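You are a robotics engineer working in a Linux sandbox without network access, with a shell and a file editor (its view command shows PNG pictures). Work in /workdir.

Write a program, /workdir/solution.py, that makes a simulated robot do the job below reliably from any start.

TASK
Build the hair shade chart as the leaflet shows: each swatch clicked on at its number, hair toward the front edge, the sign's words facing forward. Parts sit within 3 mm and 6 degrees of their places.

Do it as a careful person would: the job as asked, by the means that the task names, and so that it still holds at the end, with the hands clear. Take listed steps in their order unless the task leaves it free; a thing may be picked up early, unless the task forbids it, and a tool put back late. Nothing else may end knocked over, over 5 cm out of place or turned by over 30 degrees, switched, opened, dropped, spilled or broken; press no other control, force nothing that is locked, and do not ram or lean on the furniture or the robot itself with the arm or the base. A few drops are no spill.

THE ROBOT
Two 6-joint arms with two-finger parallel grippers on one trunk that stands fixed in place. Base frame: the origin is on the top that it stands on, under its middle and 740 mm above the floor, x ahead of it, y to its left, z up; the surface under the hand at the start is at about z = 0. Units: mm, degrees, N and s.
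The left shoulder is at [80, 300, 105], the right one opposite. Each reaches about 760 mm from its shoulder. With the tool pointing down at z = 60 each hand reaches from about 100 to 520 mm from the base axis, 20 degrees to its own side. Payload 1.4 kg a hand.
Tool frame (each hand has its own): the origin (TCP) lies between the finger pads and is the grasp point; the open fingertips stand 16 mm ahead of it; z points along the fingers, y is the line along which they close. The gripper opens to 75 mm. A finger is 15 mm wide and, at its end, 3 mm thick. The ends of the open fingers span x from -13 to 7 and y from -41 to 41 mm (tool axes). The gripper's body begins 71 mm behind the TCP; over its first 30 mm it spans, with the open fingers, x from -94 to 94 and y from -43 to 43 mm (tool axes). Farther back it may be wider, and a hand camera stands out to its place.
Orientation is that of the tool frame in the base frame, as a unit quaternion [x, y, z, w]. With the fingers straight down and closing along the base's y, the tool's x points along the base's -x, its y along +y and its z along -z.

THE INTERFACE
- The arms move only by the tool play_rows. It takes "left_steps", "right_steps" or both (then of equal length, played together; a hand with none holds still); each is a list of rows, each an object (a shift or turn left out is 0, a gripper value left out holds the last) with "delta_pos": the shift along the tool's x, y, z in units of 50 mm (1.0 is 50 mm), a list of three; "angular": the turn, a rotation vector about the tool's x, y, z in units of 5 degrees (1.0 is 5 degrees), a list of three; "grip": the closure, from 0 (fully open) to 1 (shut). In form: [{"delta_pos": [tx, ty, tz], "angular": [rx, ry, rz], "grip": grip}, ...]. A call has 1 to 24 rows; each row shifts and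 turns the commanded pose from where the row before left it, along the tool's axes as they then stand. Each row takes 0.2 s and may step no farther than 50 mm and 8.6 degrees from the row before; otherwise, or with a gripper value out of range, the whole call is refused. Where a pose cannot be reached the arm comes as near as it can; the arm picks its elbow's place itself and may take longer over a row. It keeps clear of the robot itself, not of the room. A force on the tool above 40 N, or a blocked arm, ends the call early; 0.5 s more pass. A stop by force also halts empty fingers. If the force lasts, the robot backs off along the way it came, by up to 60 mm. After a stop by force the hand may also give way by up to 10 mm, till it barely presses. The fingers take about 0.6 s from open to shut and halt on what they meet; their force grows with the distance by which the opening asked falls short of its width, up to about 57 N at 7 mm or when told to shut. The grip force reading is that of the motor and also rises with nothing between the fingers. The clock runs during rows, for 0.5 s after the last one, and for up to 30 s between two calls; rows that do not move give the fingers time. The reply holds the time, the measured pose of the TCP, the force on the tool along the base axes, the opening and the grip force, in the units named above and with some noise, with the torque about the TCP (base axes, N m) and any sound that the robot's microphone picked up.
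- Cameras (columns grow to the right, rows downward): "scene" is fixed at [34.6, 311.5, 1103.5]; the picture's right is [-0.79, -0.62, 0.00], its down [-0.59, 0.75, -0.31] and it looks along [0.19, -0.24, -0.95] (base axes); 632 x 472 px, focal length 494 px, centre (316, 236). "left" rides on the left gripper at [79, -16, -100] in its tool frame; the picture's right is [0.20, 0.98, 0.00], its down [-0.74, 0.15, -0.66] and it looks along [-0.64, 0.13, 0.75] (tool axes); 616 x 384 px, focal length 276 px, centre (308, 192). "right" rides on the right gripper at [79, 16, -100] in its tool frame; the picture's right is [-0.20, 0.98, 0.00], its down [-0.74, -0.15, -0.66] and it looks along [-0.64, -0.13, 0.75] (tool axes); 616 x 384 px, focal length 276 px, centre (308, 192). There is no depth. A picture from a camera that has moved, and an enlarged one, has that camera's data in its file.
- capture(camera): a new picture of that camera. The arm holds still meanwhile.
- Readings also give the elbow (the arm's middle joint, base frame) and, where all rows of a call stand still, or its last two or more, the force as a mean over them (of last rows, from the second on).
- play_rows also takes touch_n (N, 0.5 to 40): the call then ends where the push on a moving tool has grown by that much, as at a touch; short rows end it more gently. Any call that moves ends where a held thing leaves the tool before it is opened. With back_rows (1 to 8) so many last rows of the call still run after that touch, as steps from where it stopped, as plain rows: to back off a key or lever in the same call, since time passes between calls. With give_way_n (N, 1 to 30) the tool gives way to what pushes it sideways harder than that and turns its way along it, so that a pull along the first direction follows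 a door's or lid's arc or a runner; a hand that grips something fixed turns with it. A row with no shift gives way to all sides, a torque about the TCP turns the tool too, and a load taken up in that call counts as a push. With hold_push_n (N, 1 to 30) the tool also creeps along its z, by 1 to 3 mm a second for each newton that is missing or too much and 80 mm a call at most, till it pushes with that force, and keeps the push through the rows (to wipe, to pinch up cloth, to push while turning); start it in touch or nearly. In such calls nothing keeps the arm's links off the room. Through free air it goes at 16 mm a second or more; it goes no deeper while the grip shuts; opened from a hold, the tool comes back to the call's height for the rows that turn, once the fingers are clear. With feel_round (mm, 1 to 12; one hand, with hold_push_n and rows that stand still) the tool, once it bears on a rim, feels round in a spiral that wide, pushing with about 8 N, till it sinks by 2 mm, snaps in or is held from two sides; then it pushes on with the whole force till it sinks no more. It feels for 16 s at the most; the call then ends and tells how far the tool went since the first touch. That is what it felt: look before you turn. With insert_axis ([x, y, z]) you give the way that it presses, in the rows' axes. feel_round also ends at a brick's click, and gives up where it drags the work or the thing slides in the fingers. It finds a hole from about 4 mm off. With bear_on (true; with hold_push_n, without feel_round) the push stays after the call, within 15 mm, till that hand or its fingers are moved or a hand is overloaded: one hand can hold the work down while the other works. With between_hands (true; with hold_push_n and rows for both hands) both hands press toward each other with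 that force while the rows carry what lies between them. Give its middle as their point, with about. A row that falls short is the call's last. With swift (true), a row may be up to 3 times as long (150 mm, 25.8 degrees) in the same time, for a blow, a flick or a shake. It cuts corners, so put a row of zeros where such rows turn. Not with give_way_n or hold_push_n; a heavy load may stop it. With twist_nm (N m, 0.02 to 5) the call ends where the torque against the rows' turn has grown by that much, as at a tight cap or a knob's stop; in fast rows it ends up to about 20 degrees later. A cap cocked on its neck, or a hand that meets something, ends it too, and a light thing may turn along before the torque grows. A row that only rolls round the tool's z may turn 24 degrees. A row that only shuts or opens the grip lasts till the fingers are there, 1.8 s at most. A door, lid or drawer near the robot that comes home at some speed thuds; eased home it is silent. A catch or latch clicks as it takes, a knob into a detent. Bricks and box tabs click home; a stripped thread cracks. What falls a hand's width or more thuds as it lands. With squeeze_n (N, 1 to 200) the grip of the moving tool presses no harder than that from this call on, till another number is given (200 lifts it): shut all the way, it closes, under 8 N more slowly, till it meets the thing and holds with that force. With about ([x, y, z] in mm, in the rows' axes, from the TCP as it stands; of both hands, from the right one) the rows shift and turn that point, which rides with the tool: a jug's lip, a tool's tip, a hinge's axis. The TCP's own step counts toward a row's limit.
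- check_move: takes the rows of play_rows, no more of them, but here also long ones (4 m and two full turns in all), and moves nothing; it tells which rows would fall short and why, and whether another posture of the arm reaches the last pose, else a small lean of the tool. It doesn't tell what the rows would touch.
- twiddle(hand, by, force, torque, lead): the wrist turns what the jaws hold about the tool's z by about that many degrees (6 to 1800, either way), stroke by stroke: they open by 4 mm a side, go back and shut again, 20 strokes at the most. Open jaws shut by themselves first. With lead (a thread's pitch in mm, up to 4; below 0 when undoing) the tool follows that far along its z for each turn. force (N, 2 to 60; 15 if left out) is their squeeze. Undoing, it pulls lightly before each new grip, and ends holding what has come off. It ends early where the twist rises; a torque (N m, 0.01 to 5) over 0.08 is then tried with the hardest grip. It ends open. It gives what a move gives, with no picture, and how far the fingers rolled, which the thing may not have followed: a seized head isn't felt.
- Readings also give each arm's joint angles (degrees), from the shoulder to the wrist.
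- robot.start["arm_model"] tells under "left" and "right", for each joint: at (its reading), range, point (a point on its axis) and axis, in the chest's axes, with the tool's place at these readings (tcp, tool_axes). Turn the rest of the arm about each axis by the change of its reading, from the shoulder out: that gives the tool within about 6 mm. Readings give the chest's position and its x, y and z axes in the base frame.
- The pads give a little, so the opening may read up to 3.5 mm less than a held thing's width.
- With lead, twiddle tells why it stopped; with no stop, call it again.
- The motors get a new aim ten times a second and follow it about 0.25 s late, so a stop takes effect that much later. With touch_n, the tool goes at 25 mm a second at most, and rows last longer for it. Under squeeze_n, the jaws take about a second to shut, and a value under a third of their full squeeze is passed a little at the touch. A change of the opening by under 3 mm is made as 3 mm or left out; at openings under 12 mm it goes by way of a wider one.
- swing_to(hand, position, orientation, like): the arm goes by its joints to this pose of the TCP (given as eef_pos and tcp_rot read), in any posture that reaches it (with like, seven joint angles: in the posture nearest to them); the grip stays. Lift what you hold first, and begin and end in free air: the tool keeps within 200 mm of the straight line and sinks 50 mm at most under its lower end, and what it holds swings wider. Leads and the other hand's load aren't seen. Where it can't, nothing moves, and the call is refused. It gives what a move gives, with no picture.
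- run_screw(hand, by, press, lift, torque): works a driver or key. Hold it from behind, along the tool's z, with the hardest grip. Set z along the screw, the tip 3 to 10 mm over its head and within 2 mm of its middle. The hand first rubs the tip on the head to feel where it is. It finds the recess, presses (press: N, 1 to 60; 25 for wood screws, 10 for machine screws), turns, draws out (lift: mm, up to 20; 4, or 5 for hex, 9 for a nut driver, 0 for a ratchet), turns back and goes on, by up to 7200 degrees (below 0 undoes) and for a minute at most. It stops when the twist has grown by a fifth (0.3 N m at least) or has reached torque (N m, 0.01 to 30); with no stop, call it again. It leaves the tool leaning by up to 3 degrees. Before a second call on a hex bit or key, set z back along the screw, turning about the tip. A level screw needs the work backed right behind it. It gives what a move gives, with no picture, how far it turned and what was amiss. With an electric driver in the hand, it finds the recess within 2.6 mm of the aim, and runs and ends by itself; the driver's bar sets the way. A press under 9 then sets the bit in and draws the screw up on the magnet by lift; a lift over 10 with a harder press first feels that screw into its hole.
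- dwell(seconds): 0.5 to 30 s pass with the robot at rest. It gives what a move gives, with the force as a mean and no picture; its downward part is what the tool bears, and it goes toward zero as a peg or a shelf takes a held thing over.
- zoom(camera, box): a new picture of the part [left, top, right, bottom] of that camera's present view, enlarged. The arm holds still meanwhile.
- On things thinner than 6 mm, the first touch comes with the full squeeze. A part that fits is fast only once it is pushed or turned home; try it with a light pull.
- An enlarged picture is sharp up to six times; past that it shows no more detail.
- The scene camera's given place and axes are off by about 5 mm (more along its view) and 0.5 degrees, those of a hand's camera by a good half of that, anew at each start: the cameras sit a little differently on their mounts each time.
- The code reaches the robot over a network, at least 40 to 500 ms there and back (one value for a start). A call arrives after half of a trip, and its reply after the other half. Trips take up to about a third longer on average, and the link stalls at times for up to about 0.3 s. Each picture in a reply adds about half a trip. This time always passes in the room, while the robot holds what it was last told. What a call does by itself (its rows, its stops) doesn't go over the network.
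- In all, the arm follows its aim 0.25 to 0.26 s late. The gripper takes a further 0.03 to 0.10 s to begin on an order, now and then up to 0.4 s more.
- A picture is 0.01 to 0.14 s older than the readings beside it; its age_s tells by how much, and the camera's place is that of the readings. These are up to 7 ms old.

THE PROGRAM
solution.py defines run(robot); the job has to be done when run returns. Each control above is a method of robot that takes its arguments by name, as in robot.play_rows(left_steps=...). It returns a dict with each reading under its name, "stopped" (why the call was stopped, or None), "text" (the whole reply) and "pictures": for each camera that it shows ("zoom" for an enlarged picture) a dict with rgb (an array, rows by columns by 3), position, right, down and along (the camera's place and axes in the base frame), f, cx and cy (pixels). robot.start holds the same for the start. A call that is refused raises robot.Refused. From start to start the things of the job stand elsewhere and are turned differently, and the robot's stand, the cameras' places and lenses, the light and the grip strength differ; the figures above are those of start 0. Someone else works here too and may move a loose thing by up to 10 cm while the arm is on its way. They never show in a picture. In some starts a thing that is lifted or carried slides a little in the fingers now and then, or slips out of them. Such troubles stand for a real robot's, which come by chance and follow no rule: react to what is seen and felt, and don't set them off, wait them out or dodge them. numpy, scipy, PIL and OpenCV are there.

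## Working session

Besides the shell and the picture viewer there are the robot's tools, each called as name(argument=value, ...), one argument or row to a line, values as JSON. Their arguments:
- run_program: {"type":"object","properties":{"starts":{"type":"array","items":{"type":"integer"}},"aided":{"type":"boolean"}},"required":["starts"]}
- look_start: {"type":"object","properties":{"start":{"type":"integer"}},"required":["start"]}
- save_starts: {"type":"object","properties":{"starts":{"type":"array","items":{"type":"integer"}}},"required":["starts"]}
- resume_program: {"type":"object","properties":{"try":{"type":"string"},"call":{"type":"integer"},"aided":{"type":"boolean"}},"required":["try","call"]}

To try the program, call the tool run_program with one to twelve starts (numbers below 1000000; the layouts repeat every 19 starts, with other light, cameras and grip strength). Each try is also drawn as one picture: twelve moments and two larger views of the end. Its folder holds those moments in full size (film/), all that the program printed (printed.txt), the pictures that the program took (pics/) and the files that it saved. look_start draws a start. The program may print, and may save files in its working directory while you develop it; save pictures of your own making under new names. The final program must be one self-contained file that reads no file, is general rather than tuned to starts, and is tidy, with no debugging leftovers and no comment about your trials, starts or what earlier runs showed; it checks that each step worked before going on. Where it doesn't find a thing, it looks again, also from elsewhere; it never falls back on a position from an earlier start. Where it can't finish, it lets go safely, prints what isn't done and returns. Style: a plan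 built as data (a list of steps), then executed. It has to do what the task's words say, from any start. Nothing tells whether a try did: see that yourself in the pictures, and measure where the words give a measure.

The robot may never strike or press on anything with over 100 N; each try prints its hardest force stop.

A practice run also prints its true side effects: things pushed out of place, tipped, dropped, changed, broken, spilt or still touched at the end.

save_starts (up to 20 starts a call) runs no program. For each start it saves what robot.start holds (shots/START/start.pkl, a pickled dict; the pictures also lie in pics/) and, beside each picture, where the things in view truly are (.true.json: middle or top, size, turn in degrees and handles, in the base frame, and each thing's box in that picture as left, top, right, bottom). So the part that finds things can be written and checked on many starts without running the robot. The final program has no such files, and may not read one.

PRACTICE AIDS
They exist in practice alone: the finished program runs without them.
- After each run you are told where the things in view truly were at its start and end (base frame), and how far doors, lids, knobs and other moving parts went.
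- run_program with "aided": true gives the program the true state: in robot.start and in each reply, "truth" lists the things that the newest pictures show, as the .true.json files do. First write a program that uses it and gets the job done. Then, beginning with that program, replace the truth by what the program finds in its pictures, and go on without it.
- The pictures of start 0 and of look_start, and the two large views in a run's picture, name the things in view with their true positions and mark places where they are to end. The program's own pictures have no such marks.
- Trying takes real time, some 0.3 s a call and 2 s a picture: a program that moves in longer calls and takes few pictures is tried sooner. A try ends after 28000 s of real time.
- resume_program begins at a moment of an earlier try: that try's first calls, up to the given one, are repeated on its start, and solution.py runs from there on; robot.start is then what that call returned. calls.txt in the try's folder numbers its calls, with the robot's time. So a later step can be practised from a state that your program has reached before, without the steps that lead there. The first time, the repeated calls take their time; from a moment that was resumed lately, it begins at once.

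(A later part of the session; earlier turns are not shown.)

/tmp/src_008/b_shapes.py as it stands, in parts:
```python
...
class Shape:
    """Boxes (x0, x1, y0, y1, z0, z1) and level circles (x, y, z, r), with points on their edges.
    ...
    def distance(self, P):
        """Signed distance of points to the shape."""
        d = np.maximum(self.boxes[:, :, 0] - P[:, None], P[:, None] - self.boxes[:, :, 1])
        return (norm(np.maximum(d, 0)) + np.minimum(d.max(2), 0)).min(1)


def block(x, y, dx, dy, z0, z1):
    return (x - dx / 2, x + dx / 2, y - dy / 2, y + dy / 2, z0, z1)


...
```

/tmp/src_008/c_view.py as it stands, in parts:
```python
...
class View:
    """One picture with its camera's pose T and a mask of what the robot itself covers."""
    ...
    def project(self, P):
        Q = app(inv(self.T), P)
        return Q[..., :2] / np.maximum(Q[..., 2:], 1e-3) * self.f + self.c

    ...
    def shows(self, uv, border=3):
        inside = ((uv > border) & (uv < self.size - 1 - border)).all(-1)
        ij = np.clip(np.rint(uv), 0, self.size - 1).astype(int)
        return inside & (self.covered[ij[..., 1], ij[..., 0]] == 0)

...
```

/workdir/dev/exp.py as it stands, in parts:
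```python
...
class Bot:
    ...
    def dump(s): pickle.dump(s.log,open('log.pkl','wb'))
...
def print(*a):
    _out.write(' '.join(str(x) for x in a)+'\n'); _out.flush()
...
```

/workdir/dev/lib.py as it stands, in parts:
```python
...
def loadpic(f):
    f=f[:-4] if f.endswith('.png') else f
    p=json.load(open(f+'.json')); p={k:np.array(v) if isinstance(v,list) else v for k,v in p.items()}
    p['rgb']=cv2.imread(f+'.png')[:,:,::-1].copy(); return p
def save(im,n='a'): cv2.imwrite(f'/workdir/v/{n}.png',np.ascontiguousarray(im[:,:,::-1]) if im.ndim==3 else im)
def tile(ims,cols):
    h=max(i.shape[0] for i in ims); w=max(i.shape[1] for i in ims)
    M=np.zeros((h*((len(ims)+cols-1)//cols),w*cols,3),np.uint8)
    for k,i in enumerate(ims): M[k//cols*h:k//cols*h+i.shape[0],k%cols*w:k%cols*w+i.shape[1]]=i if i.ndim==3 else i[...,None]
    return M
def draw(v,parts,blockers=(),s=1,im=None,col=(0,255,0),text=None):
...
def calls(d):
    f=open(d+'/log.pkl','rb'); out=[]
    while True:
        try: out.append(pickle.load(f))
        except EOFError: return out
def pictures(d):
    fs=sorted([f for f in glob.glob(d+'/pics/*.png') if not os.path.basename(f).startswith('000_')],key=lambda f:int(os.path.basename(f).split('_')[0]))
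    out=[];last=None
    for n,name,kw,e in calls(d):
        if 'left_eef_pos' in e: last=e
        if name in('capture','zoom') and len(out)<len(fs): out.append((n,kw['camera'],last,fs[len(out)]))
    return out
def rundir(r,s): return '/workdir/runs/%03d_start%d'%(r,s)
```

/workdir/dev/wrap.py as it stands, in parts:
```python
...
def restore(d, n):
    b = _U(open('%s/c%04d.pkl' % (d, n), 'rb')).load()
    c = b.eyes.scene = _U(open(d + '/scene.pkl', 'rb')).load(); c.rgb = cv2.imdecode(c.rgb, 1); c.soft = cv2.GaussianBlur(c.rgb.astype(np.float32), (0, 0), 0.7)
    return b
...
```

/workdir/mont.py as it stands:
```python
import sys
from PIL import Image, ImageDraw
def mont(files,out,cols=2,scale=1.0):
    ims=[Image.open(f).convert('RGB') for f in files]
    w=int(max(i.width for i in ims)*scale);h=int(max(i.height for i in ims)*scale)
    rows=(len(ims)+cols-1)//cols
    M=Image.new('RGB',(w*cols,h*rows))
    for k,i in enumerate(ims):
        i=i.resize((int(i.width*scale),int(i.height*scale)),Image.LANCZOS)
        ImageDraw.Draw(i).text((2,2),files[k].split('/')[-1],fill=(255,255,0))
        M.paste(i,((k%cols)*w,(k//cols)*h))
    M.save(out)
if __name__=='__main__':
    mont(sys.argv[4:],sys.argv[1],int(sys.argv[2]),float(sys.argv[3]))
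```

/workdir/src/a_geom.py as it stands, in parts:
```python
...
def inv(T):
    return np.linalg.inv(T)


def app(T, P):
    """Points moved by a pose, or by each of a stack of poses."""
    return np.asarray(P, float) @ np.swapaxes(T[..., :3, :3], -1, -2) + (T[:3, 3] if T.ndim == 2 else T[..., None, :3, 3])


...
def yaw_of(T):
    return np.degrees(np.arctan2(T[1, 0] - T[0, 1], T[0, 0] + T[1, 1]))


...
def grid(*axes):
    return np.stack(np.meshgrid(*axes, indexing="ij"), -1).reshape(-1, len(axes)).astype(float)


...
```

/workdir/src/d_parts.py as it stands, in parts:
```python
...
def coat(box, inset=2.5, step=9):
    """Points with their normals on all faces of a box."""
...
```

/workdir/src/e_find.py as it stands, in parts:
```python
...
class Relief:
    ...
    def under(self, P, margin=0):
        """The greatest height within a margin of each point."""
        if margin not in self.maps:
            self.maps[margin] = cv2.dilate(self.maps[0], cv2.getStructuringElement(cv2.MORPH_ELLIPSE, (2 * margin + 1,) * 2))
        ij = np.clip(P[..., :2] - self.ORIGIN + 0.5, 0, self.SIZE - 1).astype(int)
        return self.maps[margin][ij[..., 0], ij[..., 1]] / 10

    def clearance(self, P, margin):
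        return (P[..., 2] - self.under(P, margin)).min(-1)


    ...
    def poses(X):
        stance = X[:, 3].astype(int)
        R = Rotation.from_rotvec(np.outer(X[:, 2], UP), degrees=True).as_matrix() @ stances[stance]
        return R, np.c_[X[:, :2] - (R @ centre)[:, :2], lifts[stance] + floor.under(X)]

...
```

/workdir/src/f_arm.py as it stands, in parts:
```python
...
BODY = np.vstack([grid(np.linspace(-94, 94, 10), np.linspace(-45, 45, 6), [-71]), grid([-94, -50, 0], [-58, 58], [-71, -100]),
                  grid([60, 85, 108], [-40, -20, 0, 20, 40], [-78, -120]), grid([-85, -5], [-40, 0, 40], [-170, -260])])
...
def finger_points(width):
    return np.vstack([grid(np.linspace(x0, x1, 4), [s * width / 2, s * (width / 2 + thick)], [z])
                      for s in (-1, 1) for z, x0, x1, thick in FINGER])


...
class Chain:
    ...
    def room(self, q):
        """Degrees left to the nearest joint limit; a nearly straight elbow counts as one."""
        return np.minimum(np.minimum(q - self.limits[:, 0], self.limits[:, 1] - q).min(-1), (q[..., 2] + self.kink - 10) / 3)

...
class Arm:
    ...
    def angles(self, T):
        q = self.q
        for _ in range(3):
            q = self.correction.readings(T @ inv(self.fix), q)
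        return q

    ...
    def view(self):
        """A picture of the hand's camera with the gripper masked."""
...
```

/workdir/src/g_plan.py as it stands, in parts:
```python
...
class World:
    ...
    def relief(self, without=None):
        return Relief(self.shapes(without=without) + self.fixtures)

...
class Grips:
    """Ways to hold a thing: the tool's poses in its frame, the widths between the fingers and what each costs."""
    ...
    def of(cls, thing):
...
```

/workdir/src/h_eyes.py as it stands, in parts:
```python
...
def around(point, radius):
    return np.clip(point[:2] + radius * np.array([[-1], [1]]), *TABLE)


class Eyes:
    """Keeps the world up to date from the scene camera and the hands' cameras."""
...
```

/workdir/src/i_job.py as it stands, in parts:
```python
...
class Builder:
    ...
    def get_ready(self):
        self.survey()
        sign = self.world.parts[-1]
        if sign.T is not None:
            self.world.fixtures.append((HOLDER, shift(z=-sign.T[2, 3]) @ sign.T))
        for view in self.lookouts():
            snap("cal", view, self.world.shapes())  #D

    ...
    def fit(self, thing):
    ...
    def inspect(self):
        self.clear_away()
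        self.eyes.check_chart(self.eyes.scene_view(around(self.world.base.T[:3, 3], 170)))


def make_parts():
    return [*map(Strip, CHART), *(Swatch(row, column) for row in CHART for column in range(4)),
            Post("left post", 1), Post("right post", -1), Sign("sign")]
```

View /workdir/v/a.png

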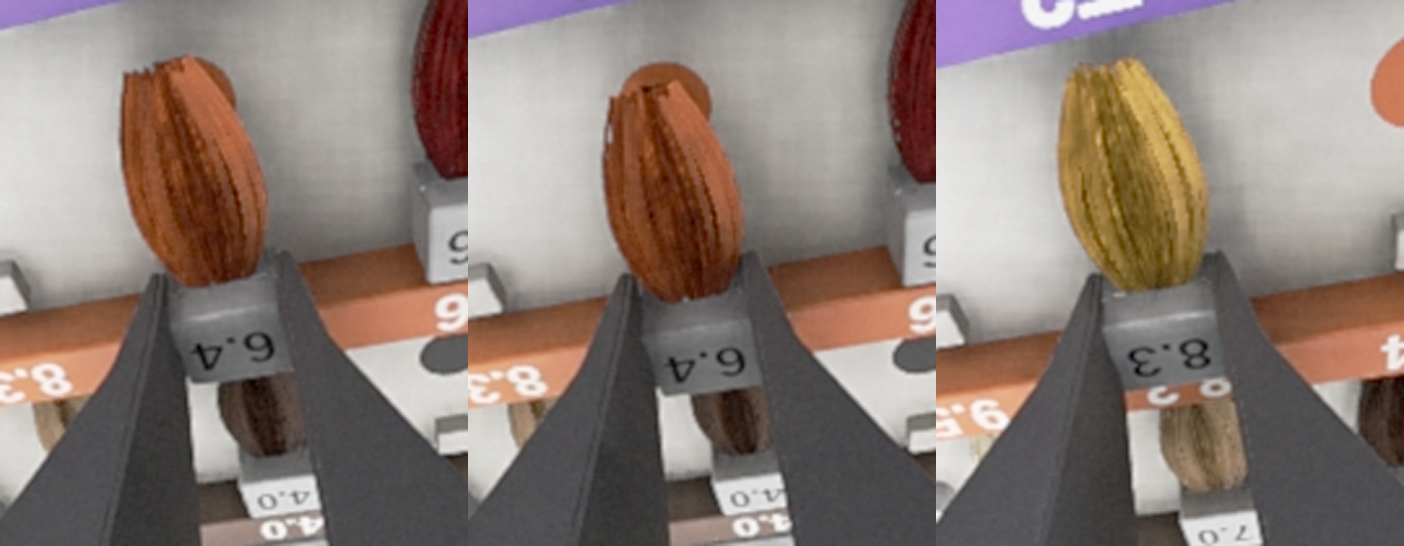

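```bash
cd /workdir/runs; grep -E -B4 "SETBACK" 010_start7/out.txt | cut -c1-150; grep -E "END|IT IS|slid" 010_start7/out.txt; awk '$1>=385' 010_start7/out.txt | grep -E "DOWN|RESULT| move|lying|aim" | cut -c1-150; echo; grep -E "SETBACK|!!|END|Traceback| move|IT IS" 010_start9/out.txt | grep -v "'snap'" | cut -c1-130
```

```text
176 390   look right True [-1.21 -0.49 -1.54 -0.01 0.08 0.01] sigma [2.92 2.74 2.36 0.61 0.63 0.57] 0.73 492
176 390   in hand swatch 5.6 [ 0.87 0.23 0.36 -0.03 -0.09 0.1 ] [ 0.54 0.53 -0.06]
176 390   slid? swatch 5.6 [-0.3 -0.16 2.65 -0.01 11.19 0.07] [0.54 0.79 0.03]
177 395    settle [-2.62 0.56 14.89 -0.9 0.94 -0.24] [-0.3 3.13 -9.97 6.28 -1.2 -0.1 ] [-0.02 0.17 0.02 -0.32 -0.02 0.09]
177 395 SETBACK the hand is held up
--
264 598   aim [-1.4 0. ] [[2.44 2.11 5.21]]
265 601    settle [-3.25 1.65 -4.48 -0.95 -0.8 0.28] [ 0.08 0.83 -0.15 0.6 0. 0.05] [ 0.06 1.2 0.91 0.91 -1.17 0.03]
266 604   DOWN [[ 0.8 2.16 14.85]] [-0.4 -1.2 12.5]
267 606    settle [ 8.09 -4.33 0.96 0.81 1.7 -0.15] [-0.12 0.06 -0.74 -1.1 0.78 -0.31] [ 0.09 1.2 0.86 1.2 -1.17 0.05]
267 606 SETBACK the hand is held up
96 213   slid? swatch 1.0 [ 0.39 0. 0.15 0. -1.76 -0. ] [0.14 0.64 0.08]
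176 390   slid? swatch 5.6 [-0.3 -0.16 2.65 -0.01 11.19 0.07] [0.54 0.79 0.03]
283 634   slid? swatch 9.5 [-0.37 -0. -0.1 -0.05 3.24 0.07] [0.15 0.7 0.39]
310 695   slid? swatch V2 [ 0.26 -0. -0.01 0.07 -3.11 -0.08] [ 0.17 0.7 -0. ]
325 730   slid? swatch B1 [ 5.07 -0.19 6.21 0.01 12.09 0.03] [ 0.14 0.71 -0.29]
390 875   slid? left post [-1.43 0.18 0.29 -0.44 0.01 0.12] [0.31 0.55 0.35]
421 949   slid? right post [-2.21 -0.76 3.04 0.1 1.49 0.32] [0.3 0.64 0.17]
467 1046 END [] []
390 875   aim [0. 0.] [[-0.5 0.65 -3.31]]
391 881   DOWN [[-0.04 -1.15 -0.9 ]] [-0.5 0.3 1.1]
394 884   lying left post [ 0.58 0.46 0.77 0.08 -0.22 0.5 ] [0.53 0.72 0.35]
394 884   RESULT left post [ 0.6 0.48 0.77 0.09 -0.22 0.5 ]
394 884  move right 2.32 False [ 326. -436. 0.] 20 0 grip [ 0.87 0. -0.5 ] [ 0. 0. 54.]
397 895   lying right post [ 0.2 -0.91 -0.32 -0.73 -0.02 0.26] [0.63 0.63 0. ]
397 895  move right 2.75 False [ 326. -304. 6.] 60 0 grip [ 0.87 0. -0.5 ] [ 0. 0. 54.]
399 901   lying right post [-0.15 1.46 -0.05 -0.35 0.72 -0.36] [0.79 0.91 0. ]
409 925  move right 0.21 True [467.5 -6.45 16. ] 179 0 grip [ 0. -0.38 -0.92] [ 0. 0. 54.]
411 930   lying right post [ 0.62 -1.2 -0.84 -0.62 0.36 0.27] [0.63 0.79 0.35]
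411 930  move right 0.13 True [467.5 -6.45 16. ] 179 0 grip [-0.38 0. -0.92] [ 0. 0. 54.]
413 932   lying right post [ 0.2 -0.34 -0.46 0.06 0.16 0.2 ] [0.64 0.73 0.35]
421 949   aim [0. 0.] [[-2.27 1.48 -3.4 ]]
422 952   aim [0. 0.] [[-1.72 -0.12 -3.26]]
423 955   aim [0. 0.] [[-0.99 -0.91 -1.25]]
424 960   DOWN [[ 1.32 1.08 -0.29]] [-0.1 0.5 -0.7]
427 963   lying right post [ 2.24 -0.64 -0.64 -0.29 -0.24 -3.48] [0.5 0.78 0.35]
427 963   RESULT right post [-2.28 0.65 -0.64 0.28 0.24 -3.48]
427 963  move right 0.98 True [468.74 93.54 32. ] -1 0 grip [ 0. 0.71 -0.71] [ 0. -10. 52.]
429 969   lying sign [ 1.21 0.5 -0.61 1.11 -1.45 0. ] [0.36 0.88 0. ]
437 986   aim [0. 0.] [[0.34 0.91 0.19]]
438 990   DOWN [[ 1.21 3.62 53.14]] [-0.7 0.6 0.3]
440 992   aim [0. 0.] [[-1.1 -0.58 0.53]]
441 995   aim [0. 0.] [[-1.04 0.55 -2.1 ]]
442 998   aim [0. 0.] [[-1.4 -0.67 -3.45]]
443 1000   aim [0. 0.] [[-0.1 -0. 0.03]]
444 1003   DOWN [[ 1.11 3.84 53.32]] [-0.6 0.3 1.1]
446 1005   aim [0.9 0. ] [[ 0.56 -1.62 0.32]]
447 1008   aim [0.9 0. ] [[-0.71 1. 0.76]]
448 1011   aim [0.9 0. ] [[0.39 0.07 2.31]]
449 1014   DOWN [[ 1.33 2.51 49.63]] [-0.3 0.4 0. ]
451 1017   aim [0. 0.] [[-1.01 1.45 2.87]]
452 1020   aim [0. 0.] [[-1.28 1.96 2.79]]
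453 1022   aim [0. 0.] [[-0.32 1.23 1.57]]
454 1025   aim [0. 0.] [[-0.75 0.93 1.06]]
456 1031   DOWN [[-0.43 -1.21 45.33]] [-0.5 0.8 -0.6]
458 1034   aim [0. 0.] [[ 0.78 -0.22 2.47] [ 0.07 -0.22 2.95]]
459 1038   DOWN [[1.55 2.3 0.25] [0.87 2.29 2.26]] [0.9 0.5 1.9]
462 1041   lying sign [ 2.28 0. -1.88 0.66 -1.3 0.3 ] [0.39 0.81 0. ]
462 1041   RESULT sign [ 2.98 0.4 -1.87 0.68 -1.29 0.3 ]

30 85  move left 0.28 True [368.27 97.87 16. ] -1 0 grip [ 0. -0.13 -0.99] [32.1 0. 12.5]
46 121  move left 0.03 True [284.29 99.73 16. ] -1 0 grip [ 0. -0.13 -0.99] [32.1 0. 12.5]
63 160  move left 0.15 True [200.32 101.6 16. ] -1 0 grip [ 0. -0. -1.] [32.1 0. 12.5]
85 201  move right 2.17 False [119.19 60.29 0. ] -40 0 grip [-0.26 0. -0.97] [-1. 0. 9.5]
96 233  move left 0.34 True [382.86 175.5 20.2 ] -1 0 grip [ 0.13 0. -0.99] [-4. 0. 9.5]
114 277  move right 0.69 True [381.74 123.51 20.2 ] -1 0 grip [ 0.5 0. -0.87] [-4. 0. 9.5]
134 323  move right 0.19 True [380.62 71.52 20.2 ] -1 0 grip [ 0.26 0. -0.97] [-4. 0. 9.5]
152 364  move left 0.14 True [379.5 19.54 20.2 ] -1 0 grip [ 0.13 0. -0.99] [-4. 0. 9.5]
170 408  move left 0.2 True [298.88 177.31 20.2 ] -1 0 grip [ 0.26 0. -0.97] [-4. 0. 9.5]
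192 459 SETBACK no hand can take it
207 488 SETBACK no hand can take it
222 517 SETBACK no hand can take it
237 546 SETBACK no hand can take it
252 575  move right 0.14 True [296.6 73.39 20.2 ] -1 0 grip [ 0.13 0. -0.99] [-4. 0. 9.5]
268 611  move right 0.14 True [295.47 21.41 20.2 ] -1 0 grip [ 0.13 0. -0.99] [-4. 0. 9.5]
283 644  move right 1.61 False [ 229.28 -143.9 5.9 ] 20 0 grip [-0.26 0. -0.97] [-1. 0. 9.5]
294 667  move left 0.14 True [214.9 179.21 20.2 ] -1 0 grip [ 0.13 0. -0.99] [-4. 0. 9.5]
311 709  move right 0.35 True [213.76 127.22 20.2 ] -1 0 grip [ 0.26 0. -0.97] [-4. 0. 9.5]
329 753  move right 0.15 True [212.62 75.23 20.2 ] -1 0 grip [ 0.13 0. -0.99] [-4. 0. 9.5]
345 789  move right 0.14 True [211.49 23.24 20.2 ] -1 0 grip [ 0.13 0. -0.99] [-4. 0. 9.5]
363 830  move right 2.79 False [ 230. -148. 5.9] -80 0 grip [-0.61 0. -0.79] [ 0. 0. 40.]
375 861  move left 0.06 True [434.13 196.41 16. ] -1 0 grip [ 0.26 0. -0.97] [ 0. 0. 54.]
393 905  move right 0.16 True [429.75 -3.54 16. ] 179 0 grip [-0.26 0. -0.97] [ 0. 0. 54.]
411 949  move right 0.16 True [429.78 -3.62 16. ] 179 0 grip [-0.26 0. -0.97] [ 0. 0. 54.]
428 988  move right 0.16 True [429.78 -3.62 16. ] 179 0 grip [-0.26 0. -0.97] [ 0. 0. 54.]
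445 1028  move right 0.16 True [429.77 -3.62 16. ] 179 0 grip [-0.26 0. -0.97] [ 0. 0. 54.]
462 1067  move right 0.16 True [429.77 -3.62 16. ] 179 0 grip [-0.26 0. -0.97] [ 0. 0. 54.]
479 1107  move right 0.16 True [429.78 -3.62 16. ] 179 0 grip [-0.26 0. -0.97] [ 0. 0. 54.]
496 1145  move right 0.16 True [429.77 -3.62 16. ] 179 0 grip [-0.26 0. -0.97] [ 0. 0. 54.]
513 1184  move right 0.16 True [429.77 -3.63 16. ] 179 0 grip [-0.26 0. -0.97] [ 0. 0. 54.]
530 1222  move right 0.16 True [429.77 -3.63 16. ] 179 0 grip [-0.26 0. -0.97] [ 0. 0. 54.]
547 1260  move right 0.16 True [429.77 -3.62 16. ] 179 0 grip [-0.26 0. -0.97] [ 0. 0. 54.]
564 1298  move right 0.16 True [429.78 -3.62 16. ] 179 0 grip [-0.26 0. -0.97] [ 0. 0. 54.]
581 1336  move right 0.16 True [429.78 -3.62 16. ] 179 0 grip [-0.26 0. -0.97] [ 0. 0. 54.]
583 1340  move right 0.51 True [432.01 96.35 32. ] -1 0 grip [ 0. 0.61 -0.79] [ 0. 0. 52.]
586 1352 SETBACK the hand is held up
588 1355  move right 0.52 True [432.01 96.35 32. ] -1 0 grip [ 0. 0.61 -0.79] [ 0. 0. 52.]
617 1408 END ['swatch 6.4', 'right post'] ['swatch 6.4']
```

```bash
cd /workdir/runs; awk '$1>=393 && $1<=428' 010_start9/out.txt | grep -v -E "look|settle" | cut -c1-150; awk '$1>=581 && $1<=588' 010_start9/out.txt | cut -c1-150; echo; awk '$1>=168 && $1<=185' 010_start7/out.txt | cut -c1-150;  cd 010_start9; ls s039* s04[01]* s058*;  python ../../mont.py ../../v/a.png 2 1 $(ls s039[4-9]* s040* s041[0-3]* | head -5) ../010_start7/s0176_held.jpg
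```

```text
393 905   lying left post [ 2.81 1.54 -0.9 1.06 -1.58 3.12] [0.44 0.73 0.35]
393 905   RESULT left post [ 2.99 1.76 -0.9 1.1 -1.56 3.12]
393 905 == CHECKPOINT right post real 2268 cpu 128
393 905  move right 0.16 True [429.75 -3.54 16. ] 179 0 grip [-0.26 0. -0.97] [ 0. 0. 54.]
396 913   lying right post [ 4.17 -3.51 0.09 0.6 0.98 0.3 ] [0.32 0.33 0.35]
396 913   find right post [ 462.34 -206.8 15. ] -165 90 [0.56 0.28 0.23]
396 913 == CHECKPOINT right post real 2285 cpu 132
409 930   chart [ 0.07 -0.03 0. -0. -0. -0.02] 0.7 2575
409 930   confirm natural strip [-0.26 -0.45 0. -0. 0. 0.23] [0.27 0.71 0. ]
409 930   confirm warm strip [ 0.08 0.27 0. -0. 0. 0.17] [0.47 0.86 0. ]
409 930   confirm fashion strip [-0.02 -0.03 0. -0. 0. -0.08] [0.43 0.73 0. ]
409 930   confirm swatch 1.0 [-0.43 -0.34 -0. 0. 0. -0.1 ] [0.76 0.94 0.56]
409 930   confirm swatch 4.0 [-0.26 -0.44 -0. -0. 0. -0.49] [0.84 0.93 0.61]
409 930   confirm swatch 7.0 [-0.09 -0.58 -0. -0. 0. -0.72] [0.84 0.88 0.57]
409 930   confirm swatch 10.0 [ 0.12 -0.39 0. 0. -0. -0.35] [0.84 0.89 0.63]
409 930   confirm swatch 5.6 [-0.29 0.45 -0. 0. 0. 0.09] [0.87 0.9 0.63]
409 930   confirm swatch 8.3 [-0.13 0.12 -0. -0. 0. -0.34] [0.87 0.91 0.55]
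409 930   confirm swatch 9.5 [ 0.1 0.37 0. 0. 0. -0.81] [0.85 0.9 0.62]
409 930   confirm swatch V2 [-0.03 0.05 -0. 0. 0. 0.27] [0.89 0.86 0.56]
409 930   confirm swatch B1 [-0.14 -0.08 -0. -0. 0. -0.27] [0.84 0.93 0.57]
409 930   confirm swatch T3 [-0.26 -0.2 -0. -0. 0. -0.62] [0.88 0.88 0.55]
409 930   confirm swatch S1 [-0.33 -0.03 -0. -0. -0. -1.14] [0.83 0.83 0.65]
409 930   confirm left post [ 0.29 -0.09 0. -0. 0. 1.39] [0.24 0.68 0.35]
409 930   confirm left tray [ 0.27 0.03 0. 0. -0. -0. ] [0.79 0.55 0. ]
409 930   confirm right tray [ 0.02 -0.12 0. 0. -0. -0.01] [0.64 0.58 0. ]
409 930   confirm leaflet [-0. 0. 0. -0. 0. -0.] [0.3 0.72 0. ]
409 930   confirm swatch 6.4 [ 0.02 -0.17 -0. -0. 0. -0.29] [0.73 0.93 0.43]
409 930   confirm sign [ 3.31 -0.98 0. -0. -0. -0.06] [0.48 0.45 0.17]
409 930   find right post [ 404.33 -226.1 6. ] -45 0 [0.67 0.77 0.7 ]
411 949  move right 0.16 True [429.78 -3.62 16. ] 179 0 grip [-0.26 0. -0.97] [ 0. 0. 54.]
413 952   lying right post [ 3.06 -0.19 0.26 -0.23 -0.06 -1.42] [0.29 0.28 0.35]
413 952   find right post [ 476.66 -202.25 15. ] -164 90 [0.52 0.27 0.35]
413 952 == CHECKPOINT right post real 2368 cpu 144
426 969   chart [-0. -0. 0. -0. -0. -0.] 0.7 2575
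426 969   confirm natural strip [-0.28 -0.47 0. -0. 0. 0.2 ] [0.27 0.71 0. ]
426 969   confirm warm strip [ 0.08 0.27 0. -0. 0. 0.17] [0.47 0.86 0. ]
426 969   confirm fashion strip [-0.03 -0.03 0. -0. 0. -0.08] [0.44 0.73 0. ]
426 969   confirm swatch 1.0 [-0.43 -0.34 -0. 0. 0. -0.1 ] [0.77 0.94 0.56]
426 969   confirm swatch 4.0 [-0.25 -0.44 -0. -0. 0. -0.51] [0.84 0.93 0.61]
426 969   confirm swatch 7.0 [-0.1 -0.58 -0. -0. 0. -0.74] [0.84 0.88 0.57]
426 969   confirm swatch 10.0 [ 0.13 -0.39 0. 0. -0. -0.33] [0.84 0.88 0.63]
426 969   confirm swatch 5.6 [-0.29 0.46 -0. 0. 0. 0.06] [0.87 0.9 0.63]
426 969   confirm swatch 8.3 [-0.13 0.12 -0. -0. 0. -0.38] [0.87 0.91 0.55]
426 969   confirm swatch 9.5 [ 0.1 0.37 0. 0. 0. -0.79] [0.85 0.92 0.62]
426 969   confirm swatch V2 [-0.03 0.05 -0. 0. 0. 0.25] [0.89 0.86 0.56]
426 969   confirm swatch B1 [-0.15 -0.08 -0. -0. 0. -0.24] [0.84 0.93 0.56]
426 969   confirm swatch T3 [-0.26 -0.2 -0. -0. 0. -0.6 ] [0.88 0.88 0.55]
426 969   confirm swatch S1 [-0.33 -0.03 -0. -0. -0. -1.14] [0.83 0.83 0.65]
426 969   confirm left post [ 0.3 -0.08 0. -0. 0. 1.36] [0.24 0.68 0.35]
426 969   confirm left tray [ 0.27 0.03 0. 0. -0. -0. ] [0.79 0.55 0. ]
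426 969   confirm right tray [ 0.02 -0.12 0. 0. -0. -0.01] [0.64 0.58 0. ]
426 969   confirm leaflet [-0. 0. 0. -0. 0. -0.] [0.3 0.72 0. ]
426 969   confirm swatch 6.4 [ 0.03 -0.17 -0. -0. 0. -0.3 ] [0.73 0.93 0.43]
426 969   confirm sign [ 0.01 -0.07 0. -0. -0. 0. ] [0.48 0.44 0.17]
426 969   find right post [ 404.32 -226.08 6. ] -45 0 [0.67 0.78 0.7 ]
428 988  move right 0.16 True [429.78 -3.62 16. ] 179 0 grip [-0.26 0. -0.97] [ 0. 0. 54.]
581 1336  move right 0.16 True [429.78 -3.62 16. ] 179 0 grip [-0.26 0. -0.97] [ 0. 0. 54.]
583 1340   look right False [ 0.2 0.03 0.21 -0.14 0.06 -0.01] sigma [0.95 0.95 0.97 0.25 0.25 0.24] 0.59 1578
583 1340   lying right post [ 2.4 -2.89 0.19 -0.09 0.82 -0.76] [0.36 0.28 0.35]
583 1340   find right post [ 476.86 -200.72 15. ] -163 90 [0.51 0.35 0.23]
583 1340 == CHECKPOINT sign real 3153 cpu 257
583 1340  move right 0.51 True [432.01 96.35 32. ] -1 0 grip [ 0. 0.61 -0.79] [ 0. 0. 52.]
585 1347   look right False [ 0.6 -0.53 2.12 0.29 0.06 -0.01] sigma [2.15 2.04 1.92 0.48 0.49 0.5 ] 0.59 2011
585 1347   lying sign [ 0.58 0.68 -0.17 0.94 -1.06 0.24] [0.25 0.68 0. ]
586 1352    settle [ 6.29 -4.31 -3.84 0.25 0.01 0.7 ] [ 1.21 -0.96 1.13 -0.79 0.04 0.62] [-0.3 0.37 0.52 -0.78 0.24 -0.07]
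586 1352 SETBACK the hand is held up
588 1355 == CHECKPOINT sign real 3180 cpu 259
588 1355  move right 0.52 True [432.01 96.35 32. ] -1 0 grip [ 0. 0.61 -0.79] [ 0. 0. 52.]

169 370   look right False [-1.42 0.41 2.16 0.78 0.83 0.77] sigma [2.87 2.88 2.17 0.64 0.64 0.57] 0.56 720
169 370   lying swatch 5.6 [ 0.2 -2.05 -0.46 -6.25 -1.63 -0.2 ] [0.84 0.95 0.59]
170 375    settle [ 0.27 -0.17 -1.94 -0.04 0.01 0.02] [ 0.03 0.29 0.11 -0.36 -0. -0. ] [-0.03 0.04 -0.02 -0.14 -0.01 0.09]
171 376   width 18.5
172 378 == CHECKPOINT picked real 912 cpu 68
176 390   look right True [-1.21 -0.49 -1.54 -0.01 0.08 0.01] sigma [2.92 2.74 2.36 0.61 0.63 0.57] 0.73 492
176 390   in hand swatch 5.6 [ 0.87 0.23 0.36 -0.03 -0.09 0.1 ] [ 0.54 0.53 -0.06]
176 390   slid? swatch 5.6 [-0.3 -0.16 2.65 -0.01 11.19 0.07] [0.54 0.79 0.03]
177 395    settle [-2.62 0.56 14.89 -0.9 0.94 -0.24] [-0.3 3.13 -9.97 6.28 -1.2 -0.1 ] [-0.02 0.17 0.02 -0.32 -0.02 0.09]
177 395 SETBACK the hand is held up
s0393_lying.jpg
s0396_lying.jpg
s0409_chart.jpg
s0409_survey.jpg
s0413_lying.jpg
s0583_lying.jpg
s0585_lying.jpg
```

View /workdir/v/a.png

```text
read_image /workdir/v/a.png failed: ret.returncode=1, ret.stderr=b'convert: the picture is 3792x4248 pixels; each side may be at most 4096\n'
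```

```bash
cd /workdir/runs/010_start9; python ../../mont.py ../../v/a.png 2 1 s0396_lying.jpg s0413_lying.jpg s0585_lying.jpg ../010_start7/s0176_held.jpg; grep -E "move" ../010_start7/out.txt | awk '$1>=160 && $1<=200'; cd ../../dev; cat > a.py <<'E'
exec(open('lib.py').read())
for n,name,kw,e in calls(rundir(10,7)):
    if n in (173,174,175,177,178): print(n,name,len(kw.get('right_steps',[])),e['right_eef_pos'],e['right_gripper_width'],e['right_joint angles'],e['right_wrist_force'],e['right_wrist_torque'])
E
python a.py
```

```text
167 366  move right 1.04 True [334.91 173.21 20.2 ] -1 0 grip [ 0.38 0. -0.92] [-4. 0. 9.5]
186 417  move right 1.17 True [334.91 173.21 20.2 ] -1 0 grip [ 0.38 0. -0.92] [-4. 0. 9.5]
173 play_rows 24 [365.8, -25.4, 82.5] 18.5 [41.8, 27.8, 0.0, 78.7, 59.4, 91.5, 6.8] [-1.4, -1.7, -0.9] [0.05, 0.0, -0.04]
174 play_rows 24 [342.4, 163.7, 111.8] 18.5 [69.0, 50.3, 0.0, 43.3, 72.0, 110.4, -103.0] [-0.4, -1.6, -1.0] [0.06, 0.01, 0.01]
175 play_rows 5 [330.8, 180.5, 69.7] 18.5 [71.1, 56.8, 0.0, 40.7, 73.0, 111.9, -111.2] [0.5, -0.4, 0.4] [-0.01, 0.01, 0.0]
177 play_rows 17 [332.9, 179.9, 45.6] 21.0 [68.2, 67.2, 0.0, 22.1, 85.2, 102.6, -113.4] [-1.7, -1.4, 2.5] [0.01, -0.03, 0.0]
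178 play_rows 2 [332.9, 179.9, 45.8] 21.0 [68.2, 67.2, 0.0, 22.1, 85.2, 102.6, -113.4] [-0.2, -0.1, 1.9] [0.01, -0.03, 0.01]
```

View /workdir/v/a.png

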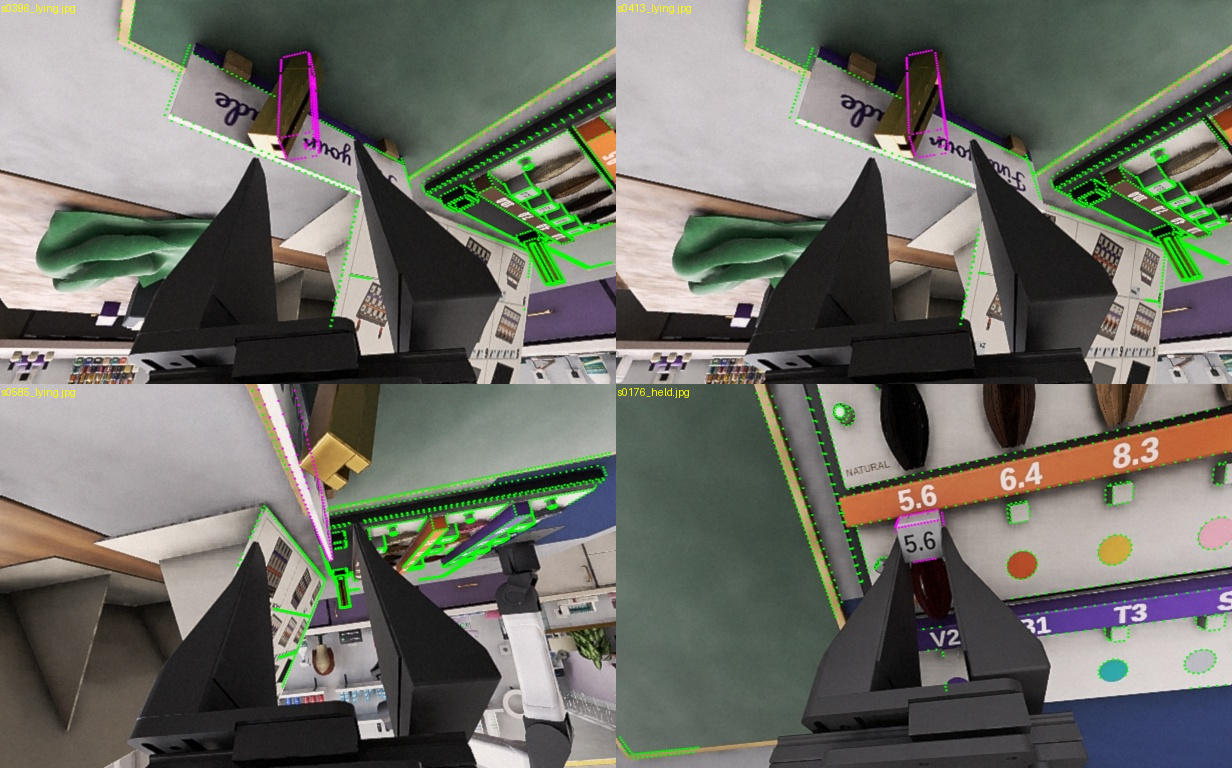

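```bash
cd /workdir/runs/010_start9; grep -E "(find|confirm) (right|left) post" out.txt | head -8; cd ../../dev; cat > a.py <<'E'
exec(open('lib.py').read())
d=rundir(10,9)
ims=[]
for n,c,e,f in pictures(d):
    if c=='scene' or n>396: continue
    v=View(loadpic(f)); P=grid([372,420],[-245,-200],[0,80]); uv=v.project(P)
    if v.shows(uv).mean()>0.8 and (app(inv(v.T),P)[:,2]>0).all():
        w=v.around(P,14); im=cv2.resize(w.rgb,(150,150),interpolation=cv2.INTER_CUBIC); cv2.putText(im,str(n),(3,12),0,.45,(255,0,0)); ims.append(im)
print(len(ims)); save(tile(ims[:40],8))
E
python a.py
```

```text
15 15   find left post [ 181.96 -359.04 -0. ] 118 0 [0.71 0.64 0.33]
15 15   find right post [ 401.86 -223.44 6. ] 47 0 [0.47 0.64 0.7 ]
205 472   confirm left post [ 0.05 0. 0. -0. 0. -0.02] [0.7 0.84 0.33]
205 472   confirm right post [-0.29 -0.28 -0. 0. -0. 1.15] [0.43 0.76 0.7 ]
220 500   confirm left post [ 0.04 0.01 0. -0. 0. -0.03] [0.7 0.84 0.33]
220 500   confirm right post [-0.29 -0.28 -0. 0. -0. 1.23] [0.43 0.76 0.7 ]
235 529   confirm left post [ 0.05 0. 0. -0. 0. -0.08] [0.7 0.83 0.33]
235 529   confirm right post [-0.28 -0.27 -0. 0. -0. 1.15] [0.43 0.75 0.7 ]
32
```

View /workdir/v/a.png

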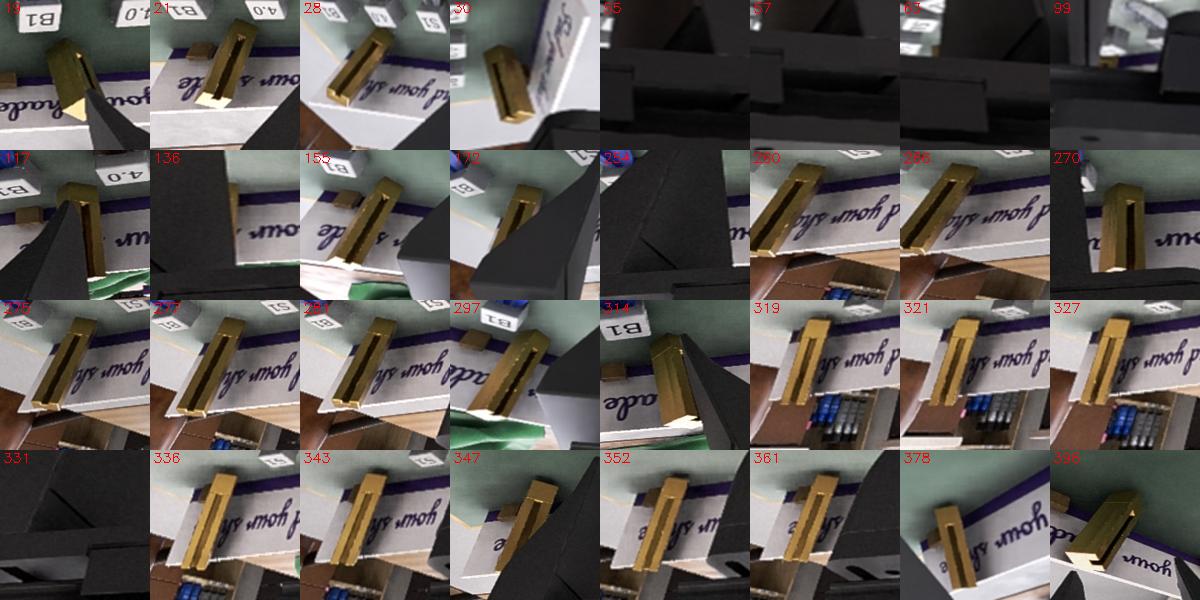

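```bash
cd /workdir/dev; awk '$1>=311 && $1<=319' ../runs/010_start9/out.txt | cut -c1-150; cat > a.py <<'E'
exec(open('lib.py').read())
d=rundir(10,9)
b=restore(d,317); arm=b.arms[1]; post=b.world.parts[-2]; print(post.T[:3,3], arm.taken_at)
P=app(post.T,coat(block(0,0,18,18,0,70),0,3)[:,:3])
Q=app(inv(arm.taken_at),P); print(Q.min(0),Q.max(0)); print(app(inv(arm.taken_at),app(post.T,post.shape.corners)))
for w in (22,35,45): print(w, post.shape.distance(app(inv(post.T)@arm.taken_at,finger_points(w))).min())
save(cv2.imread(d+'/s0314_lying.jpg')[:,:,::-1])
E
python a.py
```

```text
311 709    !! {'heard': 'snap'}
311 709   pressed 24 True
311 709 == CHECKPOINT swatch B1 real 1707 cpu 110
311 709  move right 0.35 True [213.76 127.22 20.2 ] -1 0 grip [ 0.26 0. -0.97] [-4. 0. 9.5]
314 715   look right False [ 0.19 -0.51 0.38 -0.1 0.37 -0.09] sigma [1.38 1.36 1.26 0.33 0.34 0.33] 0.52 479
314 715   lying swatch B1 [-0.02 1.43 -0.11 -0.44 -0.35 -1.18] [0.71 0.89 0.56]
315 719    settle [-0.22 -0.53 0.7 -0.2 0.15 -0.04] [ 0.25 -0.2 0.07 0.04 0.28 0.28] [-0.04 0.41 0.34 -0.67 0.17 -0.04]
316 721   width 18.9
317 723 == CHECKPOINT picked real 1742 cpu 111
319 728   look right True [-0.4 -0.54 0.23 -0.14 -0.06 -0.09] sigma [1.53 1.54 1.41 0.38 0.38 0.36] 0.64 920
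319 728   in hand swatch B1 [ 0.77 0. 0.07 -0.01 -0.51 0.01] [0.15 0.88 0.17]
[ 401.86 -223.44    6.  ] [[  -0.96    0.01    0.26  356.74]
 [   0.01    1.     -0.01 -242.27]
 [  -0.26   -0.     -0.97   25.1 ]
 [   0.      0.      0.      1.  ]]
[-68.99   6.34 -40.76] [-26.1   32.09  33.45]
[[-37.79  32.09  29.9 ]
 [-56.14  31.77 -37.65]
 [-50.64  20.    33.45]
 [-68.99  19.68 -34.1 ]
 [-26.1   18.75  26.79]
 [-44.46  18.43 -40.76]
 [-38.96   6.66  30.34]
 [-57.31   6.34 -37.21]]
22 5.195804938754261
35 2.2271305441865543
45 4.188422159665009
```

View /workdir/v/a.png

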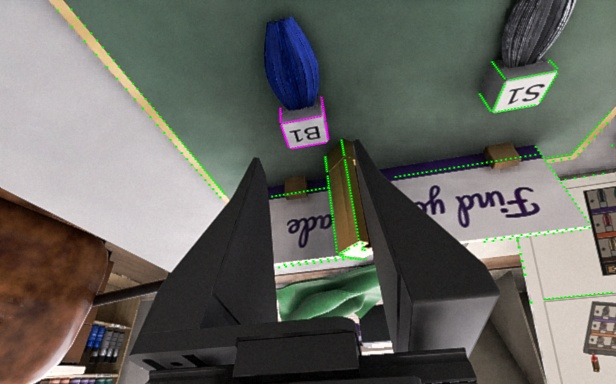

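```bash
cd /workdir/dev; cat > a.py <<'E'
exec(open('lib.py').read())
d=rundir(10,9)
b=restore(d,192); arm=b.arms[1]; t=[p for p in b.world.parts if p.name=='swatch 6.4'][0]; print(t.T[:3,3],yaw_of(t.T)); print(arm.chain.limits.T, arm.chain.kink, arm.chain.foot)
g=Grips.of(t); relief=b.world.relief(t)
for k,T in enumerate(t.T@g.poses):
    if T[2,2]<-0.6 and k<96:
        q=arm.angles(T); print(k,g.poses[k][:3,2],q,round(arm.chain.room(q),1),relief.clearance(app(T,finger_points(24)),1).round(1),relief.clearance(app(T,BODY),10).round(1), BODY[(app(T,BODY)[:,2]-relief.under(app(T,BODY),10)).argmin()])
v=b.eyes.scene.around(grid([0,300],[-420,-100],[0,200]),10)
save(draw(v,[(Shape([block(60,-300,110,110,0,170)]),np.eye(4))],s=1))
E
python a.py
```

```text
[ 156.73 -237.04    5.9 ] 158.36301655573405
[[-148.  -88.    2.  -88.    2. -118.]
 [ 173.  118.  175.   88.  178.  118.]] -13.765185291829454 [  60.1 -299.9    0. ]
5 [ 0.79  0.   -0.61] [   6.07    6.56  136.13   84.83   67.95 -159.16] -41.2 1.6 -22.8 [108. -40. -78.]
6 [ 0.71  0.   -0.71] [   9.11   -1.92  139.05   82.03   68.45 -154.12] -36.1 1.7 -4.6 [108. -40. -78.]
7 [ 0.61  0.   -0.79] [  13.2   -10.52  141.89   79.35   69.33 -148.06] -30.1 1.9 -32.9 [-94.  45. -71.]
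8 [ 0.5   0.   -0.87] [  18.75  -19.07  144.63   76.75   70.82 -140.61] -22.6 2.2 -47.5 [-73.11  45.   -71.  ]
9 [ 0.38  0.   -0.92] [  26.27  -27.25  147.21   74.19   73.29 -131.35] -13.4 2.6 -60.1 [-50.  58. -71.]
10 [ 0.26  0.   -0.97] [  36.12  -34.46  149.58   71.71   77.17 -120.1 ] -2.1 -65.4 -62.7 [-50.  58. -71.]
11 [ 0.13  0.   -0.99] [  48.3   -39.89  151.66   69.59   82.7  -107.1 ] 10.9 -92.8 -69.3 [-31.33  45.   -71.  ]
12 [ 0.  0. -1.] [ 62.18 -42.65 153.36  68.09  89.5  -92.97] 19.9 -111.6 -72.6 [-31.33  27.   -71.  ]
13 [-0.13  0.   -0.99] [ 76.39 -41.94 154.64  67.03  96.66 -78.62] 20.4 -117.1 -85.4 [-94.  45. -71.]
14 [-0.26  0.   -0.97] [ 89.14 -37.51 155.49  65.98 103.08 -65.3 ] 19.5 -107.8 -99.5 [-94.  45. -71.]
15 [-0.38  0.   -0.92] [ 99.47 -30.14 155.9   64.75 108.09 -53.69] 19.1 -123.5 -114.4 [-94.  45. -71.]
16 [-0.5   0.   -0.87] [107.38 -20.8  155.79  63.32 111.71 -43.89] 19.2 -128.7 -130.1 [-94.  58. -71.]
17 [-0.61  0.   -0.79] [113.21 -10.32 155.07  61.9  114.35 -35.75] 19.9 -134.3 -146.2 [-94.  58. -71.]
18 [-0.71  0.   -0.71] [117.39   0.66 153.74  60.79 116.39 -28.91] 21.3 -140.2 -162.4 [-94.  58. -71.]
19 [-0.79  0.   -0.61] [120.33  11.71 151.82  60.27 118.06 -22.99] 23.2 -133.4 -178.5 [-94.  58. -71.]
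77 [-0.79  0.   -0.61] [103.09 -17.75 153.77  78.39 129.63 141.04] -23.0 -136.4 -163.5 [ 73.11 -45.   -71.  ]
78 [-0.71  0.   -0.71] [ 93.81 -28.7  154.13  75.9  128.56 126.68] -8.7 -131.3 -149.0 [ 73.11 -45.   -71.  ]
79 [-0.61  0.   -0.79] [ 81.73 -37.69 154.1   72.06 125.26 109.82] 8.2 -117.1 -134.7 [ 73.11 -45.   -71.  ]
80 [-0.5   0.   -0.87] [ 67.42 -43.43 153.84  67.6  119.12  92.2 ] 20.4 -111.8 -120.6 [ 73.11 -45.   -71.  ]
81 [-0.38  0.   -0.92] [ 52.55 -45.14 153.33  63.87 110.79  76.25] 21.7 -90.9 -115.2 [ 94. -45. -71.]
82 [-0.26  0.   -0.97] [ 39.37 -42.7  152.3   61.49 102.27  63.44] 22.7 -85.6 -100.0 [ 94. -45. -71.]
83 [-0.13  0.   -0.99] [ 28.97 -37.29 150.73  60.32  95.04  53.65] 24.3 3.8 -85.7 [ 94. -45. -71.]
84 [-0.  0. -1.] [ 21.14 -30.21 148.73  60.09  89.34  46.02] 26.3 4.5 -72.6 [ 31.33 -27.   -71.  ]
85 [ 0.13  0.   -0.99] [ 15.3  -22.28 146.4   60.57  84.95  39.87] 27.4 4.3 -69.1 [ 31.33 -45.   -71.  ]
86 [ 0.26  0.   -0.97] [ 10.92 -13.98 143.81  61.64  81.54  34.76] 26.4 4.2 -61.6 [ 52.22 -27.   -71.  ]
87 [ 0.38  0.   -0.92] [  7.61  -5.58 141.03  63.18  78.86  30.38] 24.8 4.1 -58.5 [ 52.22 -45.   -71.  ]
88 [ 0.5   0.   -0.87] [  5.08   2.79 138.11  65.14  76.71  26.53] 22.9 3.8 -46.5 [ 73.11 -45.   -71.  ]
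89 [ 0.61  0.   -0.79] [  3.12  11.05 135.1   67.45  74.96  23.06] 20.6 3.0 -31.7 [ 94. -27. -71.]
90 [ 0.71  0.   -0.71] [  1.6   19.17 132.05  70.04  73.5   19.85] 18.0 2.4 1.7 [-94.  58. -71.]
91 [ 0.79  0.   -0.61] [  0.43  27.14 128.99  72.88  72.29  16.83] 15.1 1.9 -14.4 [-94.  58. -71.]
```

View /workdir/v/a.png

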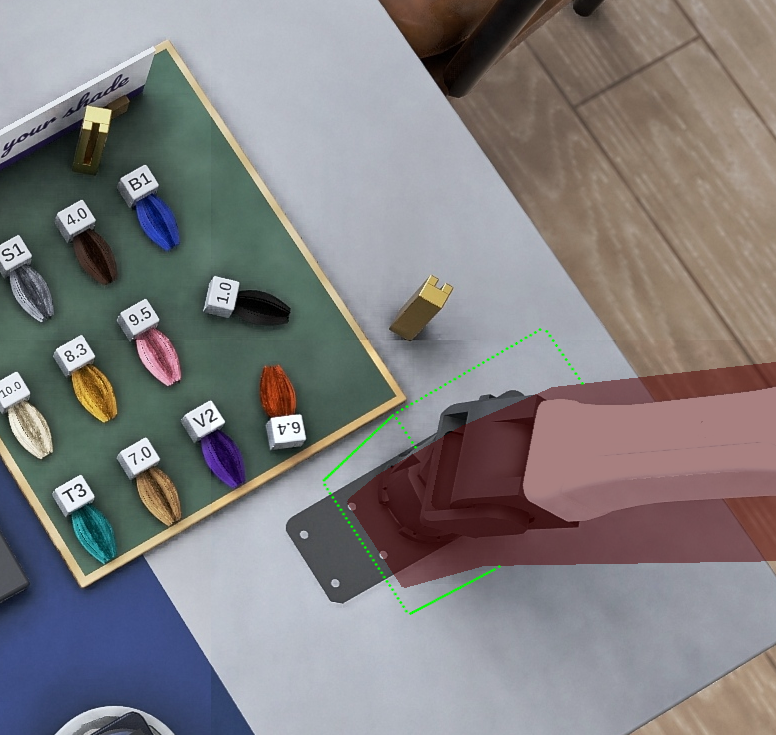

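```bash
cd /workdir/dev; cp -r ../src /tmp/src_010; cat >> lib.py <<'E'
class Replay:
    class Refused(Exception): pass
    def __init__(s,d,start):
        s.log=iter(calls(d)); s.pics={n:f for n,c,e,f in pictures(d)}; s.start=pickle.load(open(f'/workdir/shots/{start}/start.pkl','rb')); s.n=0
    def __getattr__(s,name):
        def f(**kw):
            n,nm,k,e=next(s.log); s.n=n; assert nm==name,(n,nm,name)
            if n in s.pics: e=dict(e,pictures={'zoom' if nm=='zoom' else k['camera']:loadpic(s.pics[n])})
            return e
        return f
E
cat > r1.py <<'E'
exec(open('lib.py').read())
def note(*a): pass
def checkpoint(*a): pass
s=int(sys.argv[1]); d=rundir(10,s); R=Replay(d,s); out=[]
def rec(kind,self,view,thing,arm=None):
    out.append(dict(kind=kind,n=R.n,pic=R.pics[R.n],VT=view.T,covered=cv2.imencode('.png',view.covered)[1],name=thing.name,world={t.name:(t.T,t.seated) for t in self.world.things},
        tool=arm and arm.tool,first=arm and arm.first_hold))
ex,ih=Eyes.examine,Eyes.in_hand
def examine(self,view,thing): rec('lying',self,view,thing); ex(self,view,thing); out[-1]['T']=thing.T
def in_hand(self,view,arm): rec('held',self,view,arm.held,arm); ih(self,view,arm); out[-1]['T']=arm.tool@arm.hold
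Eyes.examine,Eyes.in_hand=examine,in_hand
try:
    b=Builder(R,make_parts()); b.get_ready()
    for p in b.world.parts:
        b.fit(p)
        if p.name=='fashion strip': b.inspect()
except Exception as e: print('stopped',repr(e))
print(s,R.n,len(out)); pickle.dump(out,open(d+'/sights.pkl','wb'))
E
(python r1.py 3; python r1.py 9) > /tmp/r1a.txt 2>&1 & python r1.py 7; wait; cat /tmp/r1a.txt
```

```text
swatch 7.0: the hand is held up
stopped AssertionError((147, 'capture', 'swing_to'))
7 147 27
3 394 88
swatch 6.4: no hand can take it
swatch 6.4: no hand can take it
swatch 6.4: no hand can take it
swatch 6.4: no hand can take it
sign: the hand is held up
9 611 89
```

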